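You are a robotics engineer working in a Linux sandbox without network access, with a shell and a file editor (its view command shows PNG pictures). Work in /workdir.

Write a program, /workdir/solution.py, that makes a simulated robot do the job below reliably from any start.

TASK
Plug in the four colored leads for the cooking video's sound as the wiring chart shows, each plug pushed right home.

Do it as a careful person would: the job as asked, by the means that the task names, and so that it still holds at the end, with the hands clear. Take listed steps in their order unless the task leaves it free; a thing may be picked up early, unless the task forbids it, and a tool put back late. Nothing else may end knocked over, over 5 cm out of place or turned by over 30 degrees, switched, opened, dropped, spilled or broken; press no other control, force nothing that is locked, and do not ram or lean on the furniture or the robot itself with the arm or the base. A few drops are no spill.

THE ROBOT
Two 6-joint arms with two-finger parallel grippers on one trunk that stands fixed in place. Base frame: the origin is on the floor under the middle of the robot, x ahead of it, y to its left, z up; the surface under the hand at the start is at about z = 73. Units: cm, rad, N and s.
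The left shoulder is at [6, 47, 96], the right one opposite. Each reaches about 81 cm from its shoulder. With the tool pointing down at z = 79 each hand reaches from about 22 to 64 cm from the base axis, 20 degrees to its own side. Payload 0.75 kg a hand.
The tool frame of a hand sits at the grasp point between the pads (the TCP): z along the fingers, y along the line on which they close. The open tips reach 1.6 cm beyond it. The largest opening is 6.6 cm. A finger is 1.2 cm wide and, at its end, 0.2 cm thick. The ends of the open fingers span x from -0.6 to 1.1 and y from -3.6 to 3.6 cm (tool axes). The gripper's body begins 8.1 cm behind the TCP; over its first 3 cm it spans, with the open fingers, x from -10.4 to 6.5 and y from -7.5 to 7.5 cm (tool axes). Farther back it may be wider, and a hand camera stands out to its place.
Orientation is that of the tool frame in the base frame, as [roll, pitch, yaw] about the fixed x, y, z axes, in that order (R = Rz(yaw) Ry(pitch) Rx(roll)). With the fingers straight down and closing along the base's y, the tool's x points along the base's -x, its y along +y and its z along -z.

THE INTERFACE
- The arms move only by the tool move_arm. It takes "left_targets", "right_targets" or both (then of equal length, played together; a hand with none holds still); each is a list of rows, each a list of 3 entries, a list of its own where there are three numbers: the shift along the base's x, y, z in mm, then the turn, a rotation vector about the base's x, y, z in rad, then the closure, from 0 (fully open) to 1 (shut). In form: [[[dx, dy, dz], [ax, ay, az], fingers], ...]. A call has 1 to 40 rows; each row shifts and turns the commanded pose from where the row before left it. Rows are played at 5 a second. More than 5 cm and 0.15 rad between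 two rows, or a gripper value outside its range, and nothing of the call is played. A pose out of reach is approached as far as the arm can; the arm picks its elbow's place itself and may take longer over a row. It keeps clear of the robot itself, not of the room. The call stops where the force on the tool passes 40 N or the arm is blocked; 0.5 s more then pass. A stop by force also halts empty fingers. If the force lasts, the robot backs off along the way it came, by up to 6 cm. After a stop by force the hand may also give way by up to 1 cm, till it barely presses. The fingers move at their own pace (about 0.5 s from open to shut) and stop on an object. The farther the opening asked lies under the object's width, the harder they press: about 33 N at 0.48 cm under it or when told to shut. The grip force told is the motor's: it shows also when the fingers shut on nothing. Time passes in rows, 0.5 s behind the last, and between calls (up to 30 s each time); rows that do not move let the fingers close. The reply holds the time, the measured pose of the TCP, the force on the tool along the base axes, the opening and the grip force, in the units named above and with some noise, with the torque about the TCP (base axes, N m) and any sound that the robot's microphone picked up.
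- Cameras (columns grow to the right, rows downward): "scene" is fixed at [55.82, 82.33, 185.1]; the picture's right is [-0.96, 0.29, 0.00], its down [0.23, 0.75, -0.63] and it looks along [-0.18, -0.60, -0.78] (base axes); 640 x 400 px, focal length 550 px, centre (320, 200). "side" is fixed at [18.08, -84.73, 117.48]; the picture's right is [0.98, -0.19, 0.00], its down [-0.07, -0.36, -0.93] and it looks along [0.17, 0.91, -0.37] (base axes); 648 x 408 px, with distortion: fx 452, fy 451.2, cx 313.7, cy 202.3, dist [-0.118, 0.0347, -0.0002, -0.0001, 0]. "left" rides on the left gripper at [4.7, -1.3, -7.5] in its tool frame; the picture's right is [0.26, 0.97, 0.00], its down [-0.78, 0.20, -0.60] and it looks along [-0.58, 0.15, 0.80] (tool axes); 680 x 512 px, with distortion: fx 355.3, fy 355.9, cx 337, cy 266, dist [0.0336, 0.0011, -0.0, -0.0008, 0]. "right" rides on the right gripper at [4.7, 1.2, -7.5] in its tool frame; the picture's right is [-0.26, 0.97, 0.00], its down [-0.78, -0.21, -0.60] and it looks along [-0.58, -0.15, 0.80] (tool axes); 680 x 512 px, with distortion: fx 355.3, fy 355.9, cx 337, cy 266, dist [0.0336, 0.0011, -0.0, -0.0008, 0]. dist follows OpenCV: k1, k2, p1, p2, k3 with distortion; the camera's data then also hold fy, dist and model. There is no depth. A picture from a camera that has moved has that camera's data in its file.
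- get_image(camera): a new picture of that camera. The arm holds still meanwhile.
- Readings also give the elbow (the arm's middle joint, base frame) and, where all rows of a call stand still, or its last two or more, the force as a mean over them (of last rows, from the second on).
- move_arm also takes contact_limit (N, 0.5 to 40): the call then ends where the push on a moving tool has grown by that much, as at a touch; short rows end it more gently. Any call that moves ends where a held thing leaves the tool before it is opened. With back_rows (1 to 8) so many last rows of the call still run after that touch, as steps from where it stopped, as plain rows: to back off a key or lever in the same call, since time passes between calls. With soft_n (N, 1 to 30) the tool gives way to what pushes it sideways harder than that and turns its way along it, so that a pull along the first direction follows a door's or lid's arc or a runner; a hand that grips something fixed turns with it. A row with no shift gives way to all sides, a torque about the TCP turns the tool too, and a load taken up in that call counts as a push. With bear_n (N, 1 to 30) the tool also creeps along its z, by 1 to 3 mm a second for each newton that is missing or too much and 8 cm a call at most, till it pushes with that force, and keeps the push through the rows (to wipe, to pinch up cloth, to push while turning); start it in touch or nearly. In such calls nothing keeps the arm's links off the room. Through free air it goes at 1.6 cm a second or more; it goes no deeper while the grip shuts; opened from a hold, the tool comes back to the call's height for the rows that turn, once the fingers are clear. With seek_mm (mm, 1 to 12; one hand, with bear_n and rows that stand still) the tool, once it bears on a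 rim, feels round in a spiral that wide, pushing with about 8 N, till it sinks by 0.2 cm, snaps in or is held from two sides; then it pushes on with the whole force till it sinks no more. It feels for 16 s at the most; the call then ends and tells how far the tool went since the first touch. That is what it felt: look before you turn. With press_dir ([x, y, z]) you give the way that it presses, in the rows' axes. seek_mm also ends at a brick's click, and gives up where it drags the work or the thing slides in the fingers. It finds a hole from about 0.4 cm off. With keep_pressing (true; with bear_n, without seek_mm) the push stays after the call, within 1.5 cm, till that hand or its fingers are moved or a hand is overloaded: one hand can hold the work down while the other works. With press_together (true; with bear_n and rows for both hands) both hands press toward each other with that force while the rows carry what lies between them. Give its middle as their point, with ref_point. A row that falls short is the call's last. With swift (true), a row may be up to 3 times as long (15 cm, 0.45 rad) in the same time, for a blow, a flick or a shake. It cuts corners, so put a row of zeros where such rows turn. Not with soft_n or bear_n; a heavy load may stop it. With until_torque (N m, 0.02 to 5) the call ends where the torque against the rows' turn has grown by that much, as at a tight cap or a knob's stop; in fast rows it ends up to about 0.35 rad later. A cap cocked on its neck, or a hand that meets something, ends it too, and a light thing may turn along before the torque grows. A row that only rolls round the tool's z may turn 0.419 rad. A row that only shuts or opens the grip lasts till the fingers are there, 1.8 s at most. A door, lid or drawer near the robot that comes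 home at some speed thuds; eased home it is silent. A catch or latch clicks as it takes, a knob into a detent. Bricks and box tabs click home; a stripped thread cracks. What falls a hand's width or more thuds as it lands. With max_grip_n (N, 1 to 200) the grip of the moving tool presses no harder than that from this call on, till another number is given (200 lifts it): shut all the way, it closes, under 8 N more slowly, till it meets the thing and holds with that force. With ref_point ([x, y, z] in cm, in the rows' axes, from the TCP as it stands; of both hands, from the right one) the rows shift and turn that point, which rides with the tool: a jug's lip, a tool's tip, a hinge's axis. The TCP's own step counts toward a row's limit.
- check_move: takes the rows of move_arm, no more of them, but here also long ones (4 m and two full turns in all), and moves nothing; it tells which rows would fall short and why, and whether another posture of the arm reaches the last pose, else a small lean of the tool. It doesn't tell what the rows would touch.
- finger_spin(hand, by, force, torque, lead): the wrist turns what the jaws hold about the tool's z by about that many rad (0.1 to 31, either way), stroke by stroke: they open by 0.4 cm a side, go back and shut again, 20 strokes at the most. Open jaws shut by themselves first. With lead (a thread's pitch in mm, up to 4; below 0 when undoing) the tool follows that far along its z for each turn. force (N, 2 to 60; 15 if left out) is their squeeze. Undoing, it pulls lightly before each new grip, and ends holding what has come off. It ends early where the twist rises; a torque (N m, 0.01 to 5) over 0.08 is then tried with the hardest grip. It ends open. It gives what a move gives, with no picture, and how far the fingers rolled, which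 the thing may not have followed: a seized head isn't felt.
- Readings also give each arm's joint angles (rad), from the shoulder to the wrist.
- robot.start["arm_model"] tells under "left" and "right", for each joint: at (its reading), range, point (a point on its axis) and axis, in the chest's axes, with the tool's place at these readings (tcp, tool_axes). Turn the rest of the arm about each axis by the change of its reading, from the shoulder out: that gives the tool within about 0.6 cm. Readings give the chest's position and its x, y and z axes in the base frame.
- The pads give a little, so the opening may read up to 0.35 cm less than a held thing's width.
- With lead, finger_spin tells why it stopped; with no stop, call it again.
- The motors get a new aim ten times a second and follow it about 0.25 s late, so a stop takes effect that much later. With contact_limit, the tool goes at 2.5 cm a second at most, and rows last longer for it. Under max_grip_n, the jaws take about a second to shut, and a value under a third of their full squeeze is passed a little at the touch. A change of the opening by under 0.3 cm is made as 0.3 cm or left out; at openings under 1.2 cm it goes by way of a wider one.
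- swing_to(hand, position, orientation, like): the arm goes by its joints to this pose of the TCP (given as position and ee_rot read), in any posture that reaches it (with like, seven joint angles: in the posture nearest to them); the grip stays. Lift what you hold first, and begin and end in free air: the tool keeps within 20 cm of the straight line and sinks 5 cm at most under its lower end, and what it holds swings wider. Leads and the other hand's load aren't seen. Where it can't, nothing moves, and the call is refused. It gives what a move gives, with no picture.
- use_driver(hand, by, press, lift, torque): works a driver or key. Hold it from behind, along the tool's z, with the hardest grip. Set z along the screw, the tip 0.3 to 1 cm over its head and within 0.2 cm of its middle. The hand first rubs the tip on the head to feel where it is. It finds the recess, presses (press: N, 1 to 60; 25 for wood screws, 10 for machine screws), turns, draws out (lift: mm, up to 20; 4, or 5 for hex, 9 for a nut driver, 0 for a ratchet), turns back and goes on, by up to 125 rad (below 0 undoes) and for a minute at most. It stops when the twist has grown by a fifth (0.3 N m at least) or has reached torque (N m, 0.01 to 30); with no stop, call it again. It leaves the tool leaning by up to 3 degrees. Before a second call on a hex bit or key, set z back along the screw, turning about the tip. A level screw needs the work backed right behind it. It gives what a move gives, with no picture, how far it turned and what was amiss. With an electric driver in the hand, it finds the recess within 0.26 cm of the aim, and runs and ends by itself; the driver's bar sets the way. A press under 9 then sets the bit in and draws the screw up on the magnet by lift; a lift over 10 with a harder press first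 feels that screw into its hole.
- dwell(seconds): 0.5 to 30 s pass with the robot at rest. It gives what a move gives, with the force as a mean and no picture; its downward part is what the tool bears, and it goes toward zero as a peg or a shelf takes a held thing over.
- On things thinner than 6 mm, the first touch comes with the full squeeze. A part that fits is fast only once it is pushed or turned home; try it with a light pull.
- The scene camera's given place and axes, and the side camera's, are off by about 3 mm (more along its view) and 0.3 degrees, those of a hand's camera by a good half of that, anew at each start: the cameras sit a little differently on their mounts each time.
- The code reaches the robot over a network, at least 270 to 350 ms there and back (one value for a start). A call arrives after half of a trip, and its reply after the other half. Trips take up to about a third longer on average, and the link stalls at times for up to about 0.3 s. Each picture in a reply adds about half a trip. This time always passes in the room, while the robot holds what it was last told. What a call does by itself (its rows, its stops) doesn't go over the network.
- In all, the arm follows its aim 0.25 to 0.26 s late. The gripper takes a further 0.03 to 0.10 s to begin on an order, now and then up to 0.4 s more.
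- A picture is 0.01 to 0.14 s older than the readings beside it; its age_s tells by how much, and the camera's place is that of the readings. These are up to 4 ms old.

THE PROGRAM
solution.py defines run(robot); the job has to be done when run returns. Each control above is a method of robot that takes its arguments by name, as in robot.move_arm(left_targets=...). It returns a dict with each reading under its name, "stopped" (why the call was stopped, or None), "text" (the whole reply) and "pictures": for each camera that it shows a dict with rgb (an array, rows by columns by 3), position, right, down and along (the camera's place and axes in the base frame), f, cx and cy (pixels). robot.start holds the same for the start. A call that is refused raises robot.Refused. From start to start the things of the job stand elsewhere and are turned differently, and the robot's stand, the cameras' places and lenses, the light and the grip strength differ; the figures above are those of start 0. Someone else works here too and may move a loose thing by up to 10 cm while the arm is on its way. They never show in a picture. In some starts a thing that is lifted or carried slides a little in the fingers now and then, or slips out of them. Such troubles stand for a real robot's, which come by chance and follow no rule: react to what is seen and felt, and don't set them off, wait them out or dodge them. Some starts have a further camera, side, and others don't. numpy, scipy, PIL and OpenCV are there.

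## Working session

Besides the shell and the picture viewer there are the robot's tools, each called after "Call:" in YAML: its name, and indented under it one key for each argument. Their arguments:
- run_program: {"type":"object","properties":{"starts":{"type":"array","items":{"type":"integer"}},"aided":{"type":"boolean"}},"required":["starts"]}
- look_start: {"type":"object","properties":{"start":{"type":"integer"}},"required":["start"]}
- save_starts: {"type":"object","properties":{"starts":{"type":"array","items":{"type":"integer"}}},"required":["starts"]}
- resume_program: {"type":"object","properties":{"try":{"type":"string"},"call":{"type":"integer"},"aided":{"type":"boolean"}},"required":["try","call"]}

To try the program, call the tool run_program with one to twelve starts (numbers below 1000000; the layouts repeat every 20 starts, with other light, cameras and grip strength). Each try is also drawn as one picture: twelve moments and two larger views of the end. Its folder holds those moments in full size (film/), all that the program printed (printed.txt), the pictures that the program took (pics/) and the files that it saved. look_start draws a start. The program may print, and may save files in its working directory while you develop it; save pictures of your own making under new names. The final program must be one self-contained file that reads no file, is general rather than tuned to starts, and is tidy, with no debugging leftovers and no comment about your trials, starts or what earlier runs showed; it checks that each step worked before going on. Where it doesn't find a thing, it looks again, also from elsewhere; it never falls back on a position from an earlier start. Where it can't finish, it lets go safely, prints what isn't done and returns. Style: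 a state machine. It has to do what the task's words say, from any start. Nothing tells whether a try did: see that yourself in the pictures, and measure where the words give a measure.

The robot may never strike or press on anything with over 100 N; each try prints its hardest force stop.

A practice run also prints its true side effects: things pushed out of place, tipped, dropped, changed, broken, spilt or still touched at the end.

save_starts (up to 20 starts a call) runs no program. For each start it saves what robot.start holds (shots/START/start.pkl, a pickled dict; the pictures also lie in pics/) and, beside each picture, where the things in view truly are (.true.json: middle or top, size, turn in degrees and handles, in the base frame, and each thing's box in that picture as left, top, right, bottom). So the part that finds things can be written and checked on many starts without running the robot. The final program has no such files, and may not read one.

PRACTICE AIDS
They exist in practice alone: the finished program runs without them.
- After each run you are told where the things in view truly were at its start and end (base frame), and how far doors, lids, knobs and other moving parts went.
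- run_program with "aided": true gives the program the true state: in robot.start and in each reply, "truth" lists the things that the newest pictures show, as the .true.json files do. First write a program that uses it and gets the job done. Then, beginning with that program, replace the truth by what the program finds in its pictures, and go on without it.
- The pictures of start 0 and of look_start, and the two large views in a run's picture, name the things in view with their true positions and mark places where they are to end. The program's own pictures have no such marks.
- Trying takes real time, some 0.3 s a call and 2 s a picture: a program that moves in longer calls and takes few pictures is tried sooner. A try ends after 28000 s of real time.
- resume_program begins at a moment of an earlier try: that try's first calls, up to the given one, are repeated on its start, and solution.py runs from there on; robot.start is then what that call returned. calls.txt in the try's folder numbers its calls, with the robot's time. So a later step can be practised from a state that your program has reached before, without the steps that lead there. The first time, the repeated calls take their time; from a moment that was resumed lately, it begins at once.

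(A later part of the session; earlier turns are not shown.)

View /workdir/v/a.png

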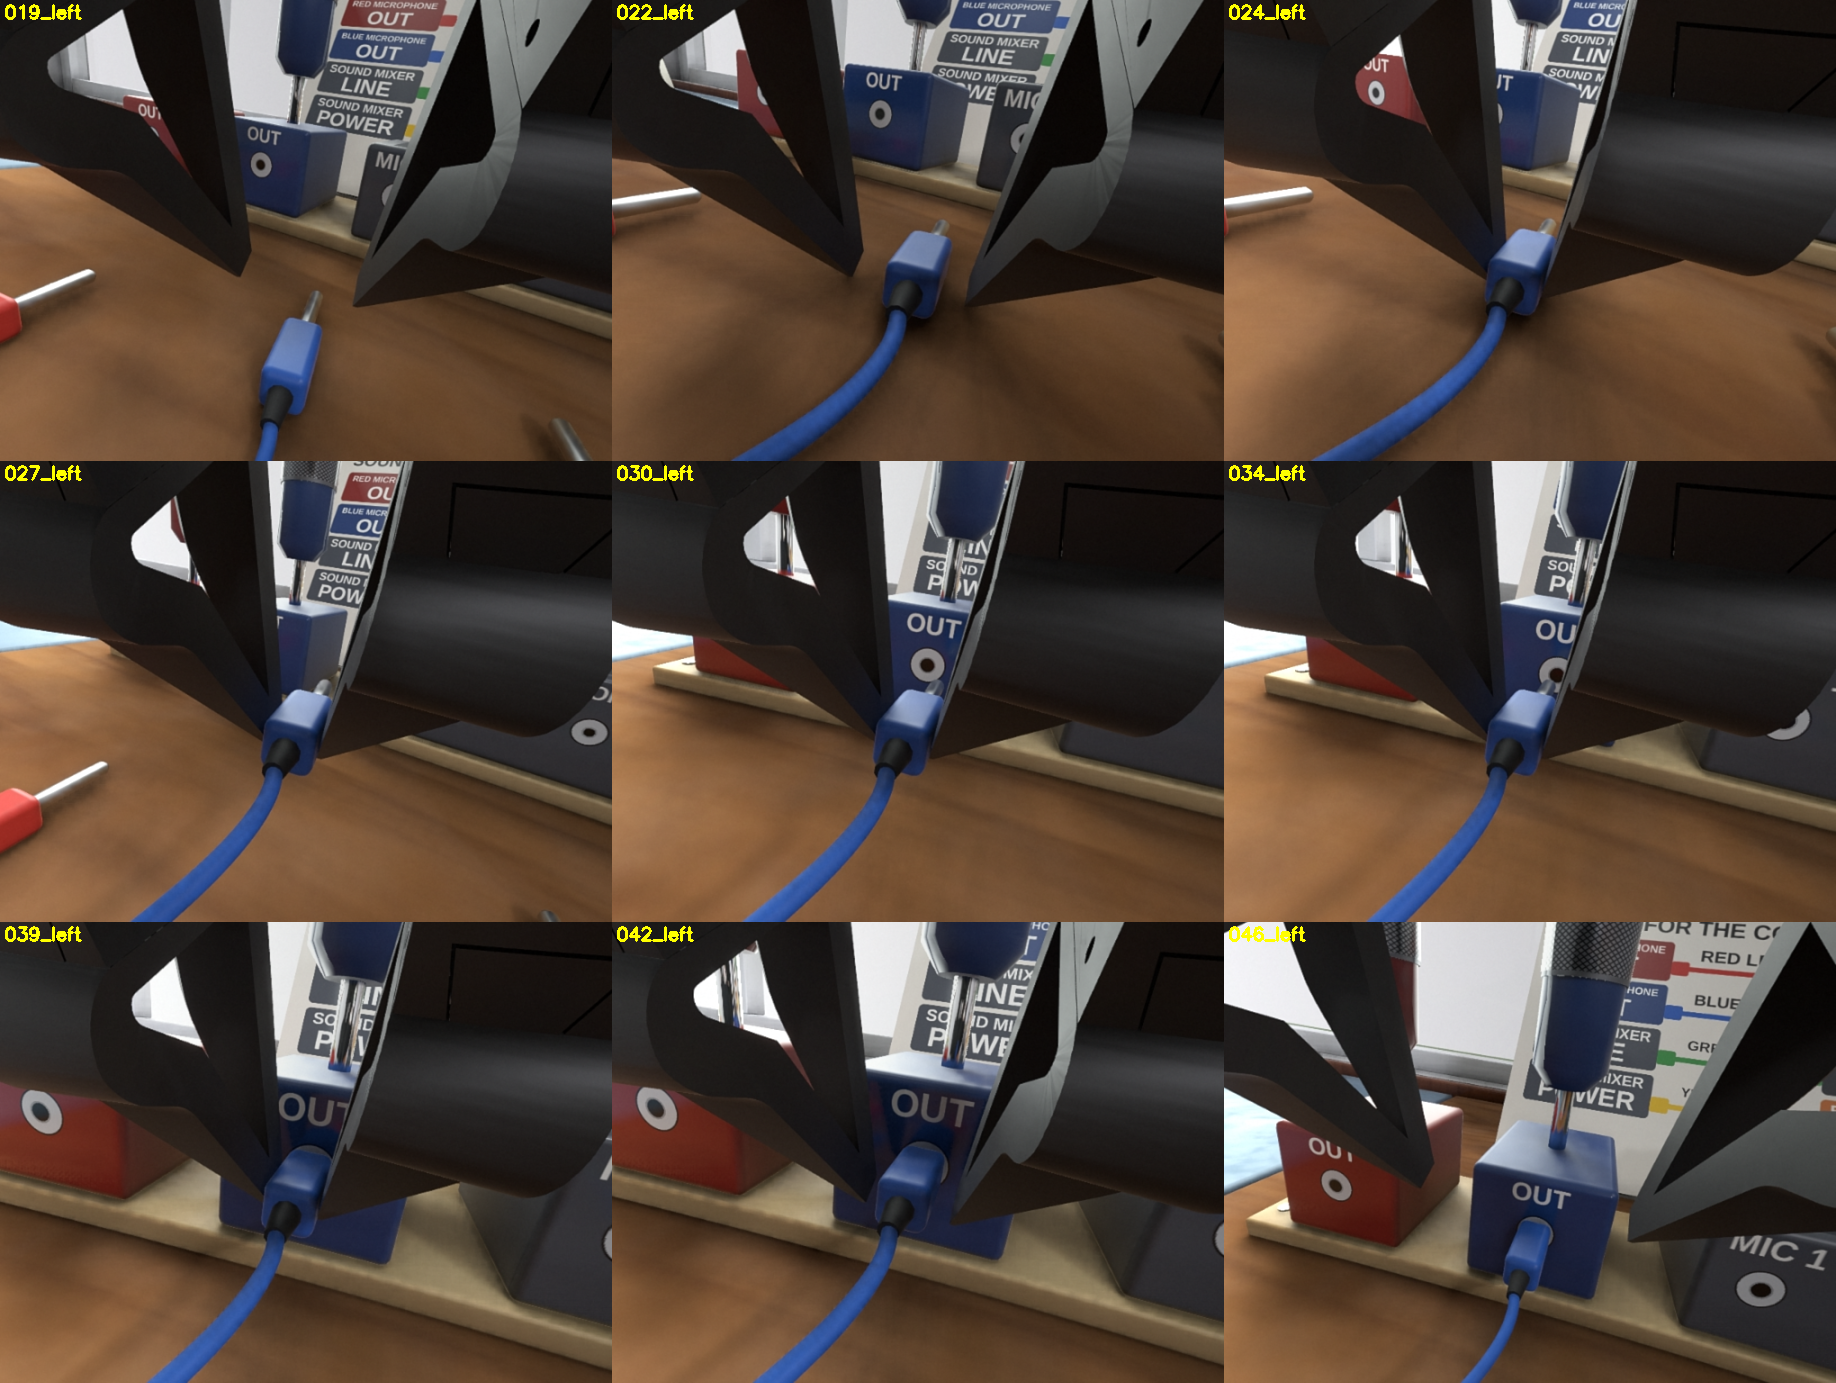

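```bash
cd /workdir && ls && cat src/core.py
```

```text
ba.py
f1.py
f2.py
g2.py
g3.py
g4.py
g5.py
geo.py
kin.py
mont.py
pics
plugs0.pkl
ringdet.py
rings0.pkl
runs
rv.py
sfm.py
shots
solution.py
src
start0
true0.pkl
v
import numpy as np
import cv2

# The bench frame: origin on the bench top under the mixer's MIC 1 socket, x into the
# sockets, y to the left along their row, z up.  Lengths in cm.
SOCKET_Z = 4.7
SOCKETS = {  # name: (y, diameter of the metal ring, colour of the housing)
    "red microphone OUT": (20.9, 1.75, "red"),
    "blue microphone OUT": (9.98, 1.75, "blue"),
    "mixer MIC 1": (0.0, 1.75, "grey"),
    "mixer MIC 2": (-5.0, 1.75, "grey"),
    "mixer PHONES": (-10.0, 1.37, "grey"),
    "mixer LINE": (-15.0, 1.37, "grey"),
    "mixer POWER": (-20.0, 1.37, "grey"),
    "monitor AUDIO": (-29.29, 1.37, "grey"),
    "monitor PHONES": (-34.08, 1.37, "grey"),
    "battery 12 V": (-43.65, 1.37, "orange"),
}
RINGS = np.array([[0.0, y, SOCKET_Z] for y, _, _ in SOCKETS.values()])
JOINTS = [0, 1, 3, 4, 5, 6]
PLAY = np.array([5.0, 11.5, 8.0, 2.2, 2.0, 4.0]) * 1e-3


def rot(vector):
    return cv2.Rodrigues(np.asarray(vector, float))[0]


def rotvec(R):
    return cv2.Rodrigues(np.ascontiguousarray(R))[0].ravel()


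def frame(R=np.eye(3), p=(0, 0, 0)):
    T = np.eye(4)
    T[:3, :3], T[:3, 3] = R, p
    return T


def inverse(T):
    return frame(T[:3, :3].T, -T[:3, :3].T @ T[:3, 3])


def apply(T, points):
    return np.asarray(points, float) @ T[:3, :3].T + T[:3, 3]


def shifted(T, shift):
    return frame(T[:3, :3], T[:3, 3] + shift)


def turn_about(point, vector):
    R = rot(vector)
    return frame(R, point - R @ point)


def difference(A, B):
    """Shift and turn that lead from pose A to pose B."""
    return np.r_[B[:3, 3] - A[:3, 3], rotvec(B[:3, :3] @ A[:3, :3].T)]


def attitude(tilt, yaw=0.0, roll=0.0):
    """Fingers down, leaning forward by tilt; rolled about the heading, which is yaw (degrees)."""
    tilt, yaw, roll = np.radians([tilt, yaw, roll])
    return rot([0, 0, yaw]) @ rot([roll, 0, 0]) @ rot([0, -tilt, 0]) @ np.diag([-1.0, 1.0, -1.0])


def camera_pose(picture):
    axes = np.array([picture["right"], picture["down"], picture["along"]], float).T
    return frame(rot(rotvec(axes)), picture["position"])


class View:
    """A picture of a hand's camera, free of distortion, with its pose in the bench frame."""

    def __init__(self, picture):
        f = picture["f"]
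        self.K = np.array([[f, 0, picture["cx"]], [0, picture.get("fy", f), picture["cy"]], [0, 0, 1.0]])
        self.rgb = cv2.undistort(picture["rgb"], self.K, np.asarray(picture.get("dist", np.zeros(5)), float))
        self.f = f
        self.pose = self.tool = None

    def project(self, points, pose=None):
        local = apply(inverse(self.pose if pose is None else pose), points) @ self.K.T
        return local[..., :2] / np.maximum(local[..., 2:], 0.5)

    def on_level(self, pixels, z):
        rays = np.c_[pixels, np.ones(len(pixels))] @ np.linalg.inv(self.K).T @ self.pose[:3, :3].T
        return self.pose[:3, 3] + rays * ((z - self.pose[2, 3]) / np.minimum(rays[:, 2:], -1e-3))


def find_rings(rgb):
    """Bright rings with a dark hole: rows of column, row, long diameter."""
    zoom = 2
    grey = cv2.resize(cv2.GaussianBlur(rgb.min(2), (0, 0), 0.5), None, fx=zoom, fy=zoom, interpolation=cv2.INTER_CUBIC)
    hits = []
    for level in range(44, 236, 10):
        contours, tree = cv2.findContours((grey > level).astype(np.uint8), cv2.RETR_CCOMP, cv2.CHAIN_APPROX_NONE)
        for contour, (_, _, child, parent) in zip(contours, tree[0] if contours else []):
            if parent >= 0 or child < 0 or tree[0][child][0] >= 0 or not 40 < len(contour) < 450 or len(contours[child]) < 8:
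                continue
            centre, axes, _ = cv2.fitEllipse(contour)
            hole, bore, _ = cv2.fitEllipse(contours[child])
            area = np.pi / 4 * axes[0] * axes[1]
            if (abs(cv2.contourArea(contour) - area) < 0.025 * area and axes[0] > 0.35 * axes[1]
                    and np.hypot(*np.subtract(centre, hole)) < 0.1 * axes[0] + 0.5
                    and 0.05 < bore[0] * bore[1] / (axes[0] * axes[1]) < 0.42):
                hits.append([(centre[0] + 0.5) / zoom - 0.5, (centre[1] + 0.5) / zoom - 0.5, axes[1] / zoom])
    hits, rings = np.reshape(hits, (-1, 3)), []
    while len(hits):
        same = np.hypot(*(hits[:, :2] - hits[0, :2]).T) < 3
        if same.sum() >= 2:
            rings.append(np.median(hits[same], 0))
        hits = hits[~same]
    return np.reshape(rings, (-1, 3))


class Calibration:
    """Kalman filter on the socket rings: where the bench is, and how both arms' readings err."""

    def __init__(self):
        self.x = np.zeros(42)
        self.x[:3] = [-51.0, -9.0, -73.0]
        arm = [0.5] * 3 + [0.005] * 3 + [0.015, 0.012, 0.012, 0.05, 0.04, 0.04] + [0.17] * 3 + [0.004] * 3
        self.P = np.diag(np.array([5.0, 10.0, 0.2, 0.002, 0.002, 0.06] + arm + arm) ** 2)

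    def poses(self, arm, q, x=None):
        """Tool and camera in the bench frame, and the camera's derivative by the state."""
        x = self.x if x is None else x
        own = x[arm.slot]
        bench = frame(rot(x[3:6]), x[:3])
        base = bench @ shifted(turn_about(arm.shoulder, own[3:6]), own[:3])
        tool, axes, points = arm.forward(q + own[6:12], base)
        camera = tool @ arm.mount @ frame(rot(own[15:]), own[12:15])
        c, eye, zero = camera[:3, 3], np.eye(3), np.zeros((3, 3))

        def turning(axes, points):
            return np.r_[np.cross(axes, c - points).T, axes.T]

        G = np.zeros((6, len(x)))
        G[:, :6] = np.c_[np.r_[eye, zero], turning(eye, x[:3])]
        G[:, arm.slot] = np.c_[np.r_[eye, zero], turning(eye, points[1]), turning(axes, points),
                               np.r_[camera[:3, :3], zero], np.r_[zero, camera[:3, :3]]]
        return tool, camera, G

    def base(self, arm):
        own = self.x[arm.slot]
        return frame(rot(self.x[3:6]), self.x[:3]) @ shifted(turn_about(arm.shoulder, own[3:6]), own[:3])

    JITTER = np.diag(np.array([0.04] * 3 + [0.0012] * 3) ** 2)

    @staticmethod
    def pixel_slopes(view, camera, points):
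        centre = view.project(points, camera)
        moved = [frame(rot(d[3:]) @ camera[:3, :3], camera[:3, 3] + d[:3]) for d in np.eye(6) * 1e-4]
        return centre.ravel(), np.array([(view.project(points, m) - centre).ravel() for m in moved]).T / 1e-4

    def solve(self, arm, q, view, points, pixels):
        """The state that these rings lead to: misfit, state, covariance, camera pose."""
        x = self.x
        for _ in range(4):
            _, camera, G = self.poses(arm, q, x)
            expected, C = self.pixel_slopes(view, camera, points)
            H = C @ G
            S = H @ self.P @ H.T + C @ self.JITTER @ C.T + 0.3 ** 2 * np.eye(len(H))
            surprise = pixels.ravel() - expected + H @ (x - self.x)
            weighted = np.linalg.solve(S, surprise)
            x = self.x + self.P @ H.T @ weighted
        d = self.JITTER @ C.T @ weighted
        camera = self.poses(arm, q, x)[1]
        camera = frame(rot(d[3:]) @ camera[:3, :3], camera[:3, 3] + d[:3])
        return surprise @ weighted, x, self.P - self.P @ H.T @ np.linalg.solve(S, H @ self.P), camera


class Arm:
    def __init__(self, robot, name, calibration):
        self.robot, self.name, self.calibration = robot, name, calibration
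        self.side = 1 if name == "left" else -1
        self.slot = slice(6, 24) if name == "left" else slice(24, 42)
        start, model = robot.start, robot.start["arm_model"][name]
        chest = frame(np.array(start["chest axes"]).T, np.round(start["chest position"], 1))
        self.axes = np.array(model["axis"])[JOINTS] @ chest[:3, :3].T
        self.axes /= np.linalg.norm(self.axes, axis=1, keepdims=True)
        self.points = apply(chest, np.array(model["point"])[JOINTS])
        self.home = chest @ frame(rot(rotvec(np.array(model["tool_axes"]).T)), model["tcp"])
        self.at = np.array(model["at"])[JOINTS]
        self.range = np.array(model["range"])[JOINTS]
        self.shoulder = self.points[1]
        self.slack = np.zeros(6)
        self.grip = 0.0
        self.read(start)
        self.mount = inverse(self.reading) @ camera_pose(start["pictures"][name])

    def forward(self, q, base=np.eye(4)):
        T, axes, points = base, [], []
        for axis, point, angle in zip(self.axes, self.points, q - self.at):
            axes.append(T[:3, :3] @ axis)
            points.append(apply(T, point))
            T = T @ turn_about(point, axis * angle)
        return T @ self.home, np.array(axes), np.array(points)

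    def jacobian(self, q, base=np.eye(4)):
        T, axes, points = self.forward(q, base)
        return T, np.r_[np.cross(axes, T[:3, 3] - points).T, axes.T]

    def solve(self, goal, q, base=np.eye(4), rounds=25, damping=0.02):
        """Joint angles near q for this pose, and what is left of the way (cm)."""
        scale = np.array([1, 1, 1, 15, 15, 15.0])
        for _ in range(rounds):
            T, J = self.jacobian(q, base)
            error, J = difference(T, goal) * scale, J * scale[:, None]
            if np.linalg.norm(error) < 0.003:
                break
            step = np.linalg.solve(J.T @ J + damping * np.eye(6), J.T @ error)
            q = np.clip(q + step * min(1, 0.4 / np.abs(step).max()), *self.range.T)
        return q, np.linalg.norm(error)

    def joints_for(self, goal, q):
        """Joint readings at which the tool truly has this pose in the bench frame."""
        offsets = self.calibration.x[self.slot][6:12]
        q, miss = self.solve(goal, q + offsets, self.calibration.base(self))
        return q - offsets, miss

    def read(self, reply):
        roll, pitch, yaw = reply[self.name + "_ee_rot"]
        self.reading = frame(rot([0, 0, yaw]) @ rot([0, pitch, 0]) @ rot([roll, 0, 0]), reply[self.name + "_position"])
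        self.q = self.solve(self.reading, np.array(reply[self.name + "_joint angles"])[JOINTS], rounds=2, damping=20)[0]
        self.gap = reply[self.name + "_finger_gap"]
        self.force = np.array(reply[self.name + "_wrist_force"])
        self.reply = reply

    @property
    def pose(self):
        return self.calibration.poses(self, self.q)[0]

    def play(self, rows, **options):
        reply = self.robot.move_arm(**{self.name + "_targets": rows}, **options)
        self.read(reply)
        return reply

    def move(self, *goals, step=3.0, rest=0, **options):
        """Straight through the given poses; each joint is aimed ahead by its friction play."""
        path, T = [self.q], self.pose
        for goal in goals:
            d = difference(T, goal)
            n = int(max(1, np.ceil(np.linalg.norm(d[:3]) / step), np.ceil(np.linalg.norm(d[3:]) / 0.1)))
            for k in np.arange(1, n + 1) / n:
                path.append(self.joints_for(frame(rot(k * d[3:]) @ T[:3, :3], T[:3, 3] + k * d[:3]), path[-1])[0])
            T = goal
        slack, rows = self.slack, []
        aim = self.forward(self.q + slack)[0]
        for before, after in zip(path, path[1:]):
            slack = np.where(np.abs(after - before) > 4e-4, PLAY * np.sign(after - before), slack)
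            following = self.forward(after + slack)[0]
            d, aim = difference(aim, following), following
            rows.append([list(d[:3] * 10), list(d[3:]), self.grip])
        rows += [[[0, 0, 0], [0, 0, 0], self.grip]] * rest
        for k in range(0, len(rows), 40):
            reply = self.play(rows[k:k + 40], **options)
        went = np.abs(self.q - path[0]) > 0.002
        self.slack = np.where(went, slack, np.clip(path[-1] + slack - self.q, -PLAY, PLAY))
        return reply

    def settle(self, goal, tolerance=0.08, tries=5):
        for _ in range(tries):
            d = difference(self.pose, goal)
            if np.linalg.norm(d[:3]) < tolerance and np.linalg.norm(d[3:]) < 0.015:
                return True
            self.move(goal)
        return False

    def fingers(self, grip):
        self.grip = grip
        return self.play([[[0, 0, 0], [0, 0, 0], grip]])

    def look(self):
        picture = self.robot.get_image(camera=self.name)["pictures"][self.name]
        view = View(picture)
        view.q = self.solve(camera_pose(picture) @ inverse(self.mount), self.q, rounds=3, damping=20)[0]
        view.tool, view.pose, _ = self.calibration.poses(self, view.q)
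        return view
```

```bash
cd /workdir && cat src/exp.py && cat rv.py mont.py && cat g4.py
```

```text
import pickle
np.set_printoptions(suppress=True,linewidth=200,precision=2)
PLUG={'red':(1.5,3.0),'blue':(1.5,3.0),'green':(1.3,1.4),'yellow':(1.3,1.0)}
def cal(arm):
    v=arm.look(); C=arm.calibration
    r=find_rings(v.rgb); pr=v.project(RINGS)
    D=np.linalg.norm(r[:,None,:2]-pr[None],axis=2)
    w=v.on_level(r[:,:2],SOCKET_Z) if len(r) else np.zeros((0,3))
    ok=[(i,int(D[i].argmin())) for i in range(len(r)) if D[i].min()<28 and abs(w[i,0])<5]
    if ok:
        m,x,P,cam=C.solve(arm,v.q,v,RINGS[[j for _,j in ok]],r[[i for i,_ in ok],:2])
        print('rings',[(j,round(D[i,j],1)) for i,j in ok],'misfit',round(m,1))
        if m<60: C.x,C.P=x,P
    return v
def run(robot):
    C=Calibration()
    T=robot.start['truth']
    k=[t for t in T if t['name']=='first mixer knob'][0]['centre']
    O=np.array([k[0]-4.33,k[1]+1.2,73.]); C.x[:3]=-O; C.P[0,0]=C.P[1,1]=.01; C.P[5,5]=1e-6
    L,R=Arm(robot,'left',C),Arm(robot,'right',C)
    def show(a,txt,goal=None):
        print(txt,a.pose[:3,3],'' if goal is None else difference(a.pose,goal)*[1,1,1,57,57,57],'F',a.force,a.reply[a.name+'_ft_torque'],'gap',a.gap,a.reply[a.name+'_grip_force'],a.reply['stopped'],a.q)
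    R.move(frame(attitude(10),[-24,-50,28]))
    for y,t,z in ((16,10,20),(4,10,20),(-6,25,13),(6,30,10),(16,25,12)):
        g=frame(attitude(t),[-16,y,z]); L.move(g,rest=1); show(L,'survey',g); cal(L)
    print(C.x)
    def job(a,col,idx,sock,tilt,force):
        t=[t for t in T if t['name']==col+' plug'][idx]; w,pin=PLUG[col]
        yaw=t['yaw']+90; u=np.array([np.cos(np.radians(yaw)),np.sin(np.radians(yaw)),0])
        b=np.array(t['centre'])-O-u*(pin/2-.5); b[2]=w/2
        A=attitude(tilt,yaw); G=np.array([.1,0,1.0])
        p=b-.3*u-A@G; p[2]=1.6*np.cos(np.radians(tilt))+.6*np.sin(np.radians(tilt))
        g=frame(A,p)
        a.grip=.45
        a.move(shifted(g,[0,0,9]),shifted(g,[0,0,4])); a.settle(shifted(g,[0,0,4]),.2); show(a,'hover',shifted(g,[0,0,4])); a.look()
        a.move(shifted(g,[0,0,.3]),step=1.5); show(a,'low',g)
        a.move(shifted(g,[0,0,-.05]),step=1.5); show(a,'down',g); a.look()
        a.fingers(1.0); show(a,'shut',g); a.look()
        body=inverse(a.pose)@frame(rot([0,0,np.radians(yaw)]),b)
        body[1,3]=0; body[:3,:3]=attitude(tilt).T
        a.move(shifted(a.pose,[0,0,6])); show(a,'lift'); a.look()
        s=np.array([0,SOCKETS[sock][0],SOCKET_Z])
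        def at(tip): return frame(p=s+tip-[1.5+pin,0,0])@inverse(body)
        g=at([-2.5,-1.2*a.side,0]); a.move(shifted(g,[0,0,2]),g); a.settle(g,.2); show(a,'front',g); cal(a)
        g=at([-1.5,0,0]); a.move(g); show(a,'near',g); a.settle(g); show(a,'near',g); a.look()
        g=at([-.3,0,0]); a.move(g,step=.6); show(a,'nearer',g); a.look()
        r=a.play([[[0,0,0],[0,0,0],1.0]]*5,bear_n=force,seek_mm=4,press_dir=[1,0,0]); show(a,'seek',at([pin,0,0])); print([l for l in r['text'].split('\n') if not l.startswith(('left_','right_','chest'))]); a.look()
        robot.get_image(camera='side')
        a.fingers(.6); show(a,'open',at([pin,0,0])); a.look()
        a.slack*=0
        a.move(shifted(a.pose,[-3,0,5])); show(a,'back'); a.fingers(0); a.look()
    job(L,'blue',0,'blue microphone OUT',35,20)
    job(L,'red',1,'mixer MIC 1',20,20)
    L.move(frame(attitude(10),[-24,26,28]))
    for y,t,z in ((-42,10,20),(-30,10,20),(-18,25,13),(-28,30,10),(-40,20,12)):
        g=frame(attitude(t),[-16,y,z]); R.move(g,rest=1); show(R,'survey',g); cal(R)
    job(R,'green',1,'monitor AUDIO',20,15)
    job(R,'yellow',0,'mixer POWER',30,15)
    R.move(frame(attitude(10),[-24,-50,28]))
import sys,cv2,glob
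from mont import mont
run=sys.argv[1]; cols=int(sys.argv[2]); sc=float(sys.argv[3])
ims=[];lab=[]
for n in sys.argv[4:]:
    f=glob.glob(f'runs/{run}/pics/{int(n):03d}_*.png')[0]
    im=cv2.imread(f)
    if 'left' in f or 'right' in f: im=cv2.rotate(im,cv2.ROTATE_180)
    ims.append(im);lab.append(f.split('/')[-1][:-4])
mont(ims,'v/a.png',cols,sc,lab)
import sys, cv2, numpy as np
def mont(files, out, cols=2, scale=1.0, labels=None):
    ims=[cv2.imread(f) if isinstance(f,str) else f for f in files]
    ims=[cv2.resize(i,None,fx=scale,fy=scale,interpolation=cv2.INTER_CUBIC if scale>1 else cv2.INTER_AREA) for i in ims]
    h=max(i.shape[0] for i in ims); w=max(i.shape[1] for i in ims)
    rows=(len(ims)+cols-1)//cols
    M=np.zeros((rows*h,cols*w,3),np.uint8)
    for k,i in enumerate(ims):
        r,c=divmod(k,cols); M[r*h:r*h+i.shape[0],c*w:c*w+i.shape[1]]=i
        if labels: cv2.putText(M,str(labels[k]),(c*w+4,r*h+18),0,0.6,(0,255,255),2)
    cv2.imwrite(out,M)
if __name__=='__main__':
    mont(sys.argv[4:],sys.argv[1],int(sys.argv[2]),float(sys.argv[3]),labels=[f.split('/')[-1][:-4] for f in sys.argv[4:]])
from geo import *
from g2 import mask
from scipy.optimize import least_squares
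T=pickle.load(open('runs/003_start0/log.pkl','rb'))[0]['truth']
def member(rgb,col):
    f=rgb.astype(np.float32)+8; r,g,b=f[...,0],f[...,1],f[...,2]
    if col=='red': return (np.log(r/g)-np.log(g/b)*1.0)-0.4
    if col=='blue': return np.log(b/r)-0.2
    if col=='green': return np.log(g/r)-0.1
    if col=='yellow': return np.log(g/b)-np.log(r/g)-0.45
dirs=np.array([(a,b,c) for a in (0,.5,1) for b in (0,.5,1) for c in (0,.5,1) if max(a,b,c)==1],float); dirs/=np.linalg.norm(dirs,axis=1)[:,None]
sg=np.array([(a,b,c) for a in (-1,1) for b in (-1,1) for c in (-1,1)])
def body(L,w,r): return ((np.array([L/2-r,w/2-r,w/2-r])+r*dirs)[None]*sg[:,None]).reshape(-1,3)
def sd(pts,P):
    H=P[cv2.convexHull(P.astype(np.float32),returnPoints=False).ravel()]
    e=np.roll(H,-1,0)-H; l=np.linalg.norm(e,axis=1); k=l>1e-4; n=np.c_[e[:,1],-e[:,0]][k]/l[k,None]
    return (pts@n.T-(H[k]*n).sum(1)).max(1)
res=[]
for t in T:
    if 'plug' not in t['name']: continue
    col=t['name'].split()[0]; yaw=np.radians(t['yaw']+90); w=t['size'][0]
    pin={'red':3,'blue':3,'green':1.4,'yellow':1.0}[col]
    c=np.array(t['centre'])+[0,0,.3]-np.array([np.cos(yaw),np.sin(yaw),0])*(pin/2-.3)
    obs=[]
    for i in range(44):
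        if i==21: continue
        Pb=proj(i,c+body(4.2,w+.3,.2)@Rot.from_euler('z',yaw).as_matrix().T); z=(c-C[i])@R[i][:,2]
        if z<5 or Pb.min()<3 or Pb[:,0].max()>676 or Pb[:,1].max()>500: continue
        if not mask(views[i]['h'])[Pb[:,1].astype(int),Pb[:,0].astype(int)].all(): continue
        x0,y0=np.maximum(Pb.min(0).astype(int)-8,0); x1,y1=Pb.max(0).astype(int)+8
        m=cv2.resize(member(pic(i)['rgb'][y0:y1,x0:x1],col),None,fx=4,fy=4,interpolation=cv2.INTER_LINEAR)
        cs,_=cv2.findContours((m>0).astype(np.uint8),cv2.RETR_EXTERNAL,cv2.CHAIN_APPROX_NONE)
        if not cs: continue
        k=max(cs,key=cv2.contourArea)[::4,0]
        obs.append((i,(k+.5)/4-.5+[x0,y0]))
    def f(p):
        B=p[:3]+body(*p[4:7])@Rot.from_euler('zy',[p[3],0]).as_matrix().T
        return np.concatenate([sd(k,proj(i,B))-p[7] for i,k in obs])
    p=np.r_[c,yaw,3.4,w,.2,0]
    for s in (3,1,.5):
        p=least_squares(f,p,loss='cauchy',f_scale=s,diff_step=None,x_scale=1,jac='3-point').x
    print(col,len(obs),np.round(p,3),np.round(np.degrees(p[3]),1),'truth',t['centre'],t['yaw']+90,'med',np.round(np.median(abs(f(p))),2))
    res.append((col,p,t))
pickle.dump(res,open('plugs0.pkl','wb'))
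```

```bash
cd /workdir && python3 mont.py v/a.png 2 1 start0/pics/000_scene.png start0/pics/000_side.png start0/pics/000_left.png start0/pics/000_right.png && cat runs/005_start0/printed.txt | cut -c1-220 | head -60
```

```text
survey [-16.45  16.1   20.03] [ 0.45 -0.1  -0.03  0.48 -0.48  0.1 ] F [ 0.7 -1.5  2.1] [0.01, 0.08, 0.13] gap 6.6 0.0 None [ 0.56 -0.04  2.07 -0.1   0.96  0.6 ]
rings [(0, np.float64(9.1)), (1, np.float64(4.9)), (0, np.float64(28.0))] misfit 2674.9
survey [-15.76   4.07  19.86] [-0.24 -0.07  0.14 -0.37 -0.31  0.31] F [-4.6  5.  -0.1] [-0.06, 0.02, -0.05] gap 6.6 0.1 None [ 0.81  0.22  1.74 -0.14  1.07  0.87]
rings [(1, np.float64(10.3)), (2, np.float64(6.9)), (1, np.float64(27.5))] misfit 2796.3
survey [-16.01  -5.72  12.79] [ 0.01 -0.28  0.21 -0.18  0.49  0.11] F [-3.9  5.1  1.8] [0.09, 0.04, -0.01] gap 6.6 0.0 None [ 1.05  0.48  1.65 -0.52  0.85  1.37]
rings [(3, np.float64(12.2)), (4, np.float64(12.8)), (2, np.float64(13.0))] misfit 0.9
survey [-15.88   5.97  10.31] [-0.12  0.03 -0.31  0.06 -0.1   0.1 ] F [ 3.9 -4.9 -3.1] [0.07, 0.03, 0.01] gap 6.6 0.1 None [ 0.92  0.29  2.13 -0.87  0.55  1.58]
rings [(1, np.float64(1.6)), (2, np.float64(1.5))] misfit 0.5
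survey [-16.09  16.04  12.37] [ 0.09 -0.04 -0.37  0.6   0.13 -0.38] F [ 3.5 -3.1 -2.6] [0.05, 0.02, 0.08] gap 6.6 0.1 None [ 0.66  0.05  2.35 -0.64  0.44  1.15]
rings [(0, np.float64(1.7)), (1, np.float64(1.4))] misfit 2.0
[-52.66 -14.   -73.01  -0.     0.    -0.     0.27   0.    -0.07  -0.    -0.    -0.     0.    -0.    -0.     0.02   0.02   0.03  -0.01   0.02   0.04  -0.    -0.    -0.     0.     0.     0.     0.
   0.     0.     0.     0.     0.     0.     0.     0.     0.     0.     0.     0.     0.     0.  ]
hover [-12.41   0.39   5.61] [-0.01  0.01  0.04  0.13  0.08  0.32] F [ 2.7 -5.  -4. ] [0.06, -0.03, 0.01] gap 3.6 0.1 None [ 1.    0.6   1.81 -0.96  0.72  1.9 ]
low [-12.24   0.46   2.13] [-0.17 -0.06 -0.48 -0.11  0.06 -0.1 ] F [-3.2  3.8  4. ] [0.11, 0.01, 0.04] gap 3.6 0.1 None [ 0.99  0.7   1.79 -1.02  0.68  2.  ]
down [-12.25   0.45   1.9 ] [-0.17 -0.05 -0.25  0.25  0.45 -0.38] F [ 1.7 -1.6  4.7] [0.12, 0.0, 0.03] gap 3.6 0.1 None [ 0.99  0.7   1.8  -1.04  0.68  2.02]
shut [-12.32   0.39   1.92] [-0.1   0.01 -0.27  0.26  0.46 -0.21] F [ 1.8 -0.6  7.2] [0.04, -0.06, 0.05] gap 1.4 32.8 None [ 1.    0.7   1.8  -1.04  0.68  2.02]
lift [-12.65   0.49   7.2 ]  F [ 2.6 -2.6 -4.8] [-0.08, -0.04, -0.01] gap 1.4 33.5 None [ 1.    0.56  1.82 -0.91  0.75  1.85]
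front [-7.71  8.8   5.87] [ 0.02 -0.02  0.01  0.07  0.03  0.14] F [ 1.2 -0.3  2.3] [-0.07, 0.05, -0.04] gap 1.4 33.2 None [ 0.73  0.48  2.05 -1.29  0.39  1.83]
rings [(1, np.float64(2.0))] misfit 0.5
near [-6.64  9.95  5.83] [-0.05  0.03  0.05 -0.13 -0.09  0.26] F [-4.   3.5  2.1] [0.0, -0.02, 0.04] gap 1.4 33.0 None [ 0.69  0.49  2.04 -1.29  0.38  1.8 ]
near [-6.68  9.94  5.84] [-0.01  0.04  0.04 -0.28 -0.12  0.17] F [ 5.  -2.6 -4.2] [-0.01, -0.01, -0.12] gap 1.4 33.3 None [ 0.69  0.49  2.04 -1.28  0.38  1.79]
nearer [-5.56  9.82  5.86] [ 0.07  0.16  0.02  0.44  0.06 -0.31] F [-4.4  2.4  1.8] [0.01, -0.02, 0.05] gap 1.4 33.3 None [ 0.67  0.51  2.   -1.26  0.37  1.77]
seek [-1.92  9.68  5.78] [-0.26  0.3   0.1  -0.56 -1.07  0.14] F [-1.4 -0.6  3.3] [0.12, 0.08, 0.01] gap 1.38 32.9 stopped in row 5 (left hand): it sank and bears again, or is held from two sides; the commanded pose is n
['time_s: 43.7', "left joints allow a turn about the tool's z of: [4.538, -1.571]", 'the left tool went since the first touch: [1.3, -0.05, -0.06]', 'heard: snap', 'stopped in row 5 (left hand): it sank and bears again, 
open [-2.05  9.71  5.69] [-0.14  0.27  0.19 -0.48 -1.49 -0.02] F [-2.5  1.1  0.2] [-0.03, 0.01, 0.03] gap 2.68 0.0 None [ 0.62  0.57  1.86 -1.02  0.38  1.46]
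back [-4.76  9.76 10.61]  F [ 4.6 -2.9 -4.3] [-0.1, -0.03, 0.04] gap 2.68 0.1 None [ 0.66  0.4   1.95 -0.89  0.45  1.35]
hover [-16.92   9.96   5.63] [-0.1   0.03  0.08  0.15 -0.01  0.21] F [-2.9  3.2  2. ] [0.05, 0.03, 0.09] gap 3.58 0.1 None [ 0.81  0.35  2.2  -0.66  0.44  1.4 ]
low [-17.09   9.89   2.18] [ 0.07  0.1  -0.47 -0.17  0.22 -0.06] F [-4.3  4.5  8.4] [0.14, 0.1, 0.01] gap 3.61 0.9 None [ 0.82  0.46  2.2  -0.83  0.37  1.6 ]
down [-17.03   9.87   2.04] [ 0.02  0.12 -0.33  0.03  0.26  0.01] F [-11.2   5.9  18.3] [0.6, 0.25, 0.26] gap 3.64 2.0 None [ 0.81  0.46  2.2  -0.84  0.36  1.61]
shut [-16.7   10.26   2.02] [-0.32 -0.27 -0.31 -0.07  0.23 -0.71] F [-9.2  8.1 19.6] [0.39, 0.2, 0.12] gap 1.4 33.0 None [ 0.8   0.46  2.19 -0.84  0.36  1.61]
lift [-16.88  10.13   7.52]  F [ 0.1  0.4 -4.5] [-0.05, -0.02, 0.04] gap 1.4 33.5 None [ 0.8   0.29  2.19 -0.6   0.49  1.34]
front [-7.3  -1.13  6.12] [ 0.09 -0.07 -0.16  0.22  0.03 -0.06] F [ 5.3 -6.3 -4.4] [0.06, 0.06, 0.06] gap 1.38 32.9 None [ 0.82  0.66  1.56 -0.41  0.7   1.06]
near [-6.17  0.19  6.17] [-0.03 -0.19 -0.2  -0.02 -0.11 -0.15] F [-0.3  0.1  0.9] [-0.02, 0.01, 0.08] gap 1.38 32.8 None [ 0.78  0.66  1.56 -0.4   0.7   1.02]
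near [-6.26 -0.03  5.83] [ 0.06  0.03  0.14 -0.07 -0.17  0.17] F [ 2.8 -4.8 -3.3] [-0.06, -0.06, 0.03] gap 1.38 33.0 None [ 0.78  0.67  1.56 -0.4   0.69  1.02]
nearer [-5.03  0.04  6.18] [ 0.03 -0.04 -0.21  0.07 -0.02 -0.33] F [-5.9  4.5  1.1] [-0.07, -0.01, 0.02] gap 1.38 32.8 None [ 0.77  0.69  1.51 -0.39  0.71  0.99]
seek [-1.56 -0.3   5.98] [-0.14  0.3  -0.01 -2.09 -4.47  1.23] F [ 2.2 -2.5  1.6] [0.01, -0.08, 0.04] gap 1.4 32.8 stopped in row 5 (left hand): it sank and bears again, or is held from two sides; the commanded pose is n
['time_s: 87.3', "left joints allow a turn about the tool's z of: [3.84, -2.269]", 'the left tool went since the first touch: [2.18, -0.01, 0.32]', 'heard: snap', 'stopped in row 5 (left hand): it sank and bears again, o
open [-1.57 -0.37  5.99] [-0.13  0.37 -0.02 -1.92 -4.37  1.16] F [-0.1  0.1  0. ] [-0.08, -0.01, 0.05] gap 2.68 0.0 None [ 0.71  0.81  1.26 -0.28  0.89  0.8 ]
back [-4.66 -0.55 10.78]  F [ 5.7 -5.3 -1.8] [-0.07, 0.0, -0.06] gap 2.68 0.1 None [ 0.76  0.66  1.37 -0.28  0.94  0.83]
survey [-16.25 -41.97  19.53] [ 0.25 -0.03  0.47  0.69 -0.73 -0.38] F [-4.  -3.8 -0.6] [-0.04, 0.1, 0.07] gap 6.6 0.0 None [ 0.61  0.02  2.02 -0.12  0.98  0.67]
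rings [(9, np.float64(16.3)), (8, np.float64(17.2))] misfit 2.0
survey [-16.   -30.02  19.73] [-0.    0.02  0.27  0.21  0.11  0.05] F [-3.5 -4.8  0.3] [0.09, 0.04, 0.08] gap 6.6 0.1 None [ 0.84  0.26  1.7  -0.21  1.08  0.9 ]
rings [(8, np.float64(0.9)), (7, np.float64(1.4)), (7, np.float64(25.2)), (8, np.float64(18.3))] misfit 5874.6
survey [-15.82 -18.35  12.75] [-0.18  0.35  0.25  0.1   0.35 -0.03] F [-2.9 -6.5  1.5] [-0.09, 0.03, 0.02] gap 6.6 0.0 None [ 1.08  0.59  1.47 -0.55  0.94  1.34]
rings [(7, np.float64(4.1)), (5, np.float64(8.3)), (6, np.float64(7.1))] misfit 3.1
survey [-15.86 -28.09  10.39] [-0.14  0.09 -0.39 -0.37 -0.34 -0.16] F [ 3.2  6.8 -2.3] [-0.09, 0.03, 0.0] gap 6.6 0.0 None [ 1.02  0.41  1.93 -0.83  0.66  1.6 ]
rings [(8, np.float64(2.7)), (7, np.float64(2.9))] misfit 3.2
survey [-16.04 -39.62  12.34] [ 0.04 -0.38 -0.34 -0.48  0.39  0.26] F [ 4.5  4.5 -3.3] [-0.04, -0.04, -0.04] gap 6.6 0.0 None [ 0.75  0.16  2.18 -0.52  0.59  1.11]
rings [(9, np.float64(1.3)), (8, np.float64(1.4))] misfit 2.2
hover [-11.05 -27.25   5.79] [-0.01  0.04 -0.08  0.02  0.07  0.32] F [ 4.1  7.5 -4.4] [0.05, 0.02, 0.08] gap 3.6 0.1 None [ 0.91  0.68  1.55 -0.53  0.89  1.62]
low [-11.02 -27.29   2.19] [-0.04  0.08 -0.49 -0.03  0.1   0.21] F [-4.5 -5.5  3.2] [-0.02, 0.04, -0.03] gap 3.6 0.0 None [ 0.91  0.76  1.55 -0.56  0.82  1.66]
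down [-10.97 -27.18   1.94] [-0.09 -0.03 -0.23 -0.18  0.19 -0.11] F [-6.7 -6.4  8.1] [-0.16, 0.12, -0.06] gap 3.64 1.7 None [ 0.91  0.76  1.55 -0.57  0.81  1.66]
shut [-10.93 -27.21   1.93] [-0.13 -0.   -0.22  0.11  0.18 -0.02] F [-6.  -6.6  8.9] [-0.15, 0.12, -0.12] gap 1.19 33.0 None [ 0.91  0.77  1.55 -0.57  0.81  1.66]
lift [-11.17 -27.12   7.46]  F [-0.9 -0.5 -4. ] [0.03, -0.08, -0.02] gap 1.19 33.4 None [ 0.91  0.65  1.54 -0.51  0.92  1.57]
front [ -5.77 -28.11   5.9 ] [-0.06  0.02  0.08 -0.21  0.15 -0.18] F [ 5.5  5.3 -2.5] [-0.05, 0.05, -0.06] gap 1.19 32.7 None [ 0.78  0.69  1.53 -0.46  0.72  1.06]
rings [(7, np.float64(4.7))] misfit 3.0
near [ -4.86 -29.49   5.92] [ 0.03  0.2   0.06  0.06 -0.22  0.2 ] F [-4.9 -4.7  2.4] [0.05, -0.02, -0.03] gap 1.19 32.9 None [ 0.75  0.69  1.52 -0.44  0.73  1.02]
near [ -4.83 -29.3    5.94] [-0.    0.01  0.05 -0.08  0.28  0.07] F [2.  1.5 2. ] [-0.04, 0.04, 0.04] gap 1.19 33.3 None [ 0.76  0.69  1.52 -0.46  0.72  1.03]
nearer [ -3.61 -29.48   6.06] [-0.02  0.19 -0.07 -0.02 -0.06  0.01] F [-6.9 -4.9  1.1] [0.05, -0.06, -0.02] gap 1.19 33.2 None [ 0.74  0.71  1.47 -0.43  0.75  0.99]
seek [ -1.9  -29.14   5.96] [-0.02 -0.15  0.02  1.19 -2.71 -1.61] F [ 0.4 -0.7  2.2] [0.05, -0.19, 0.01] gap 1.19 33.7 stopped in row 5 (right hand): it sank and bears again, or is held from two sides; the commanded pose
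```

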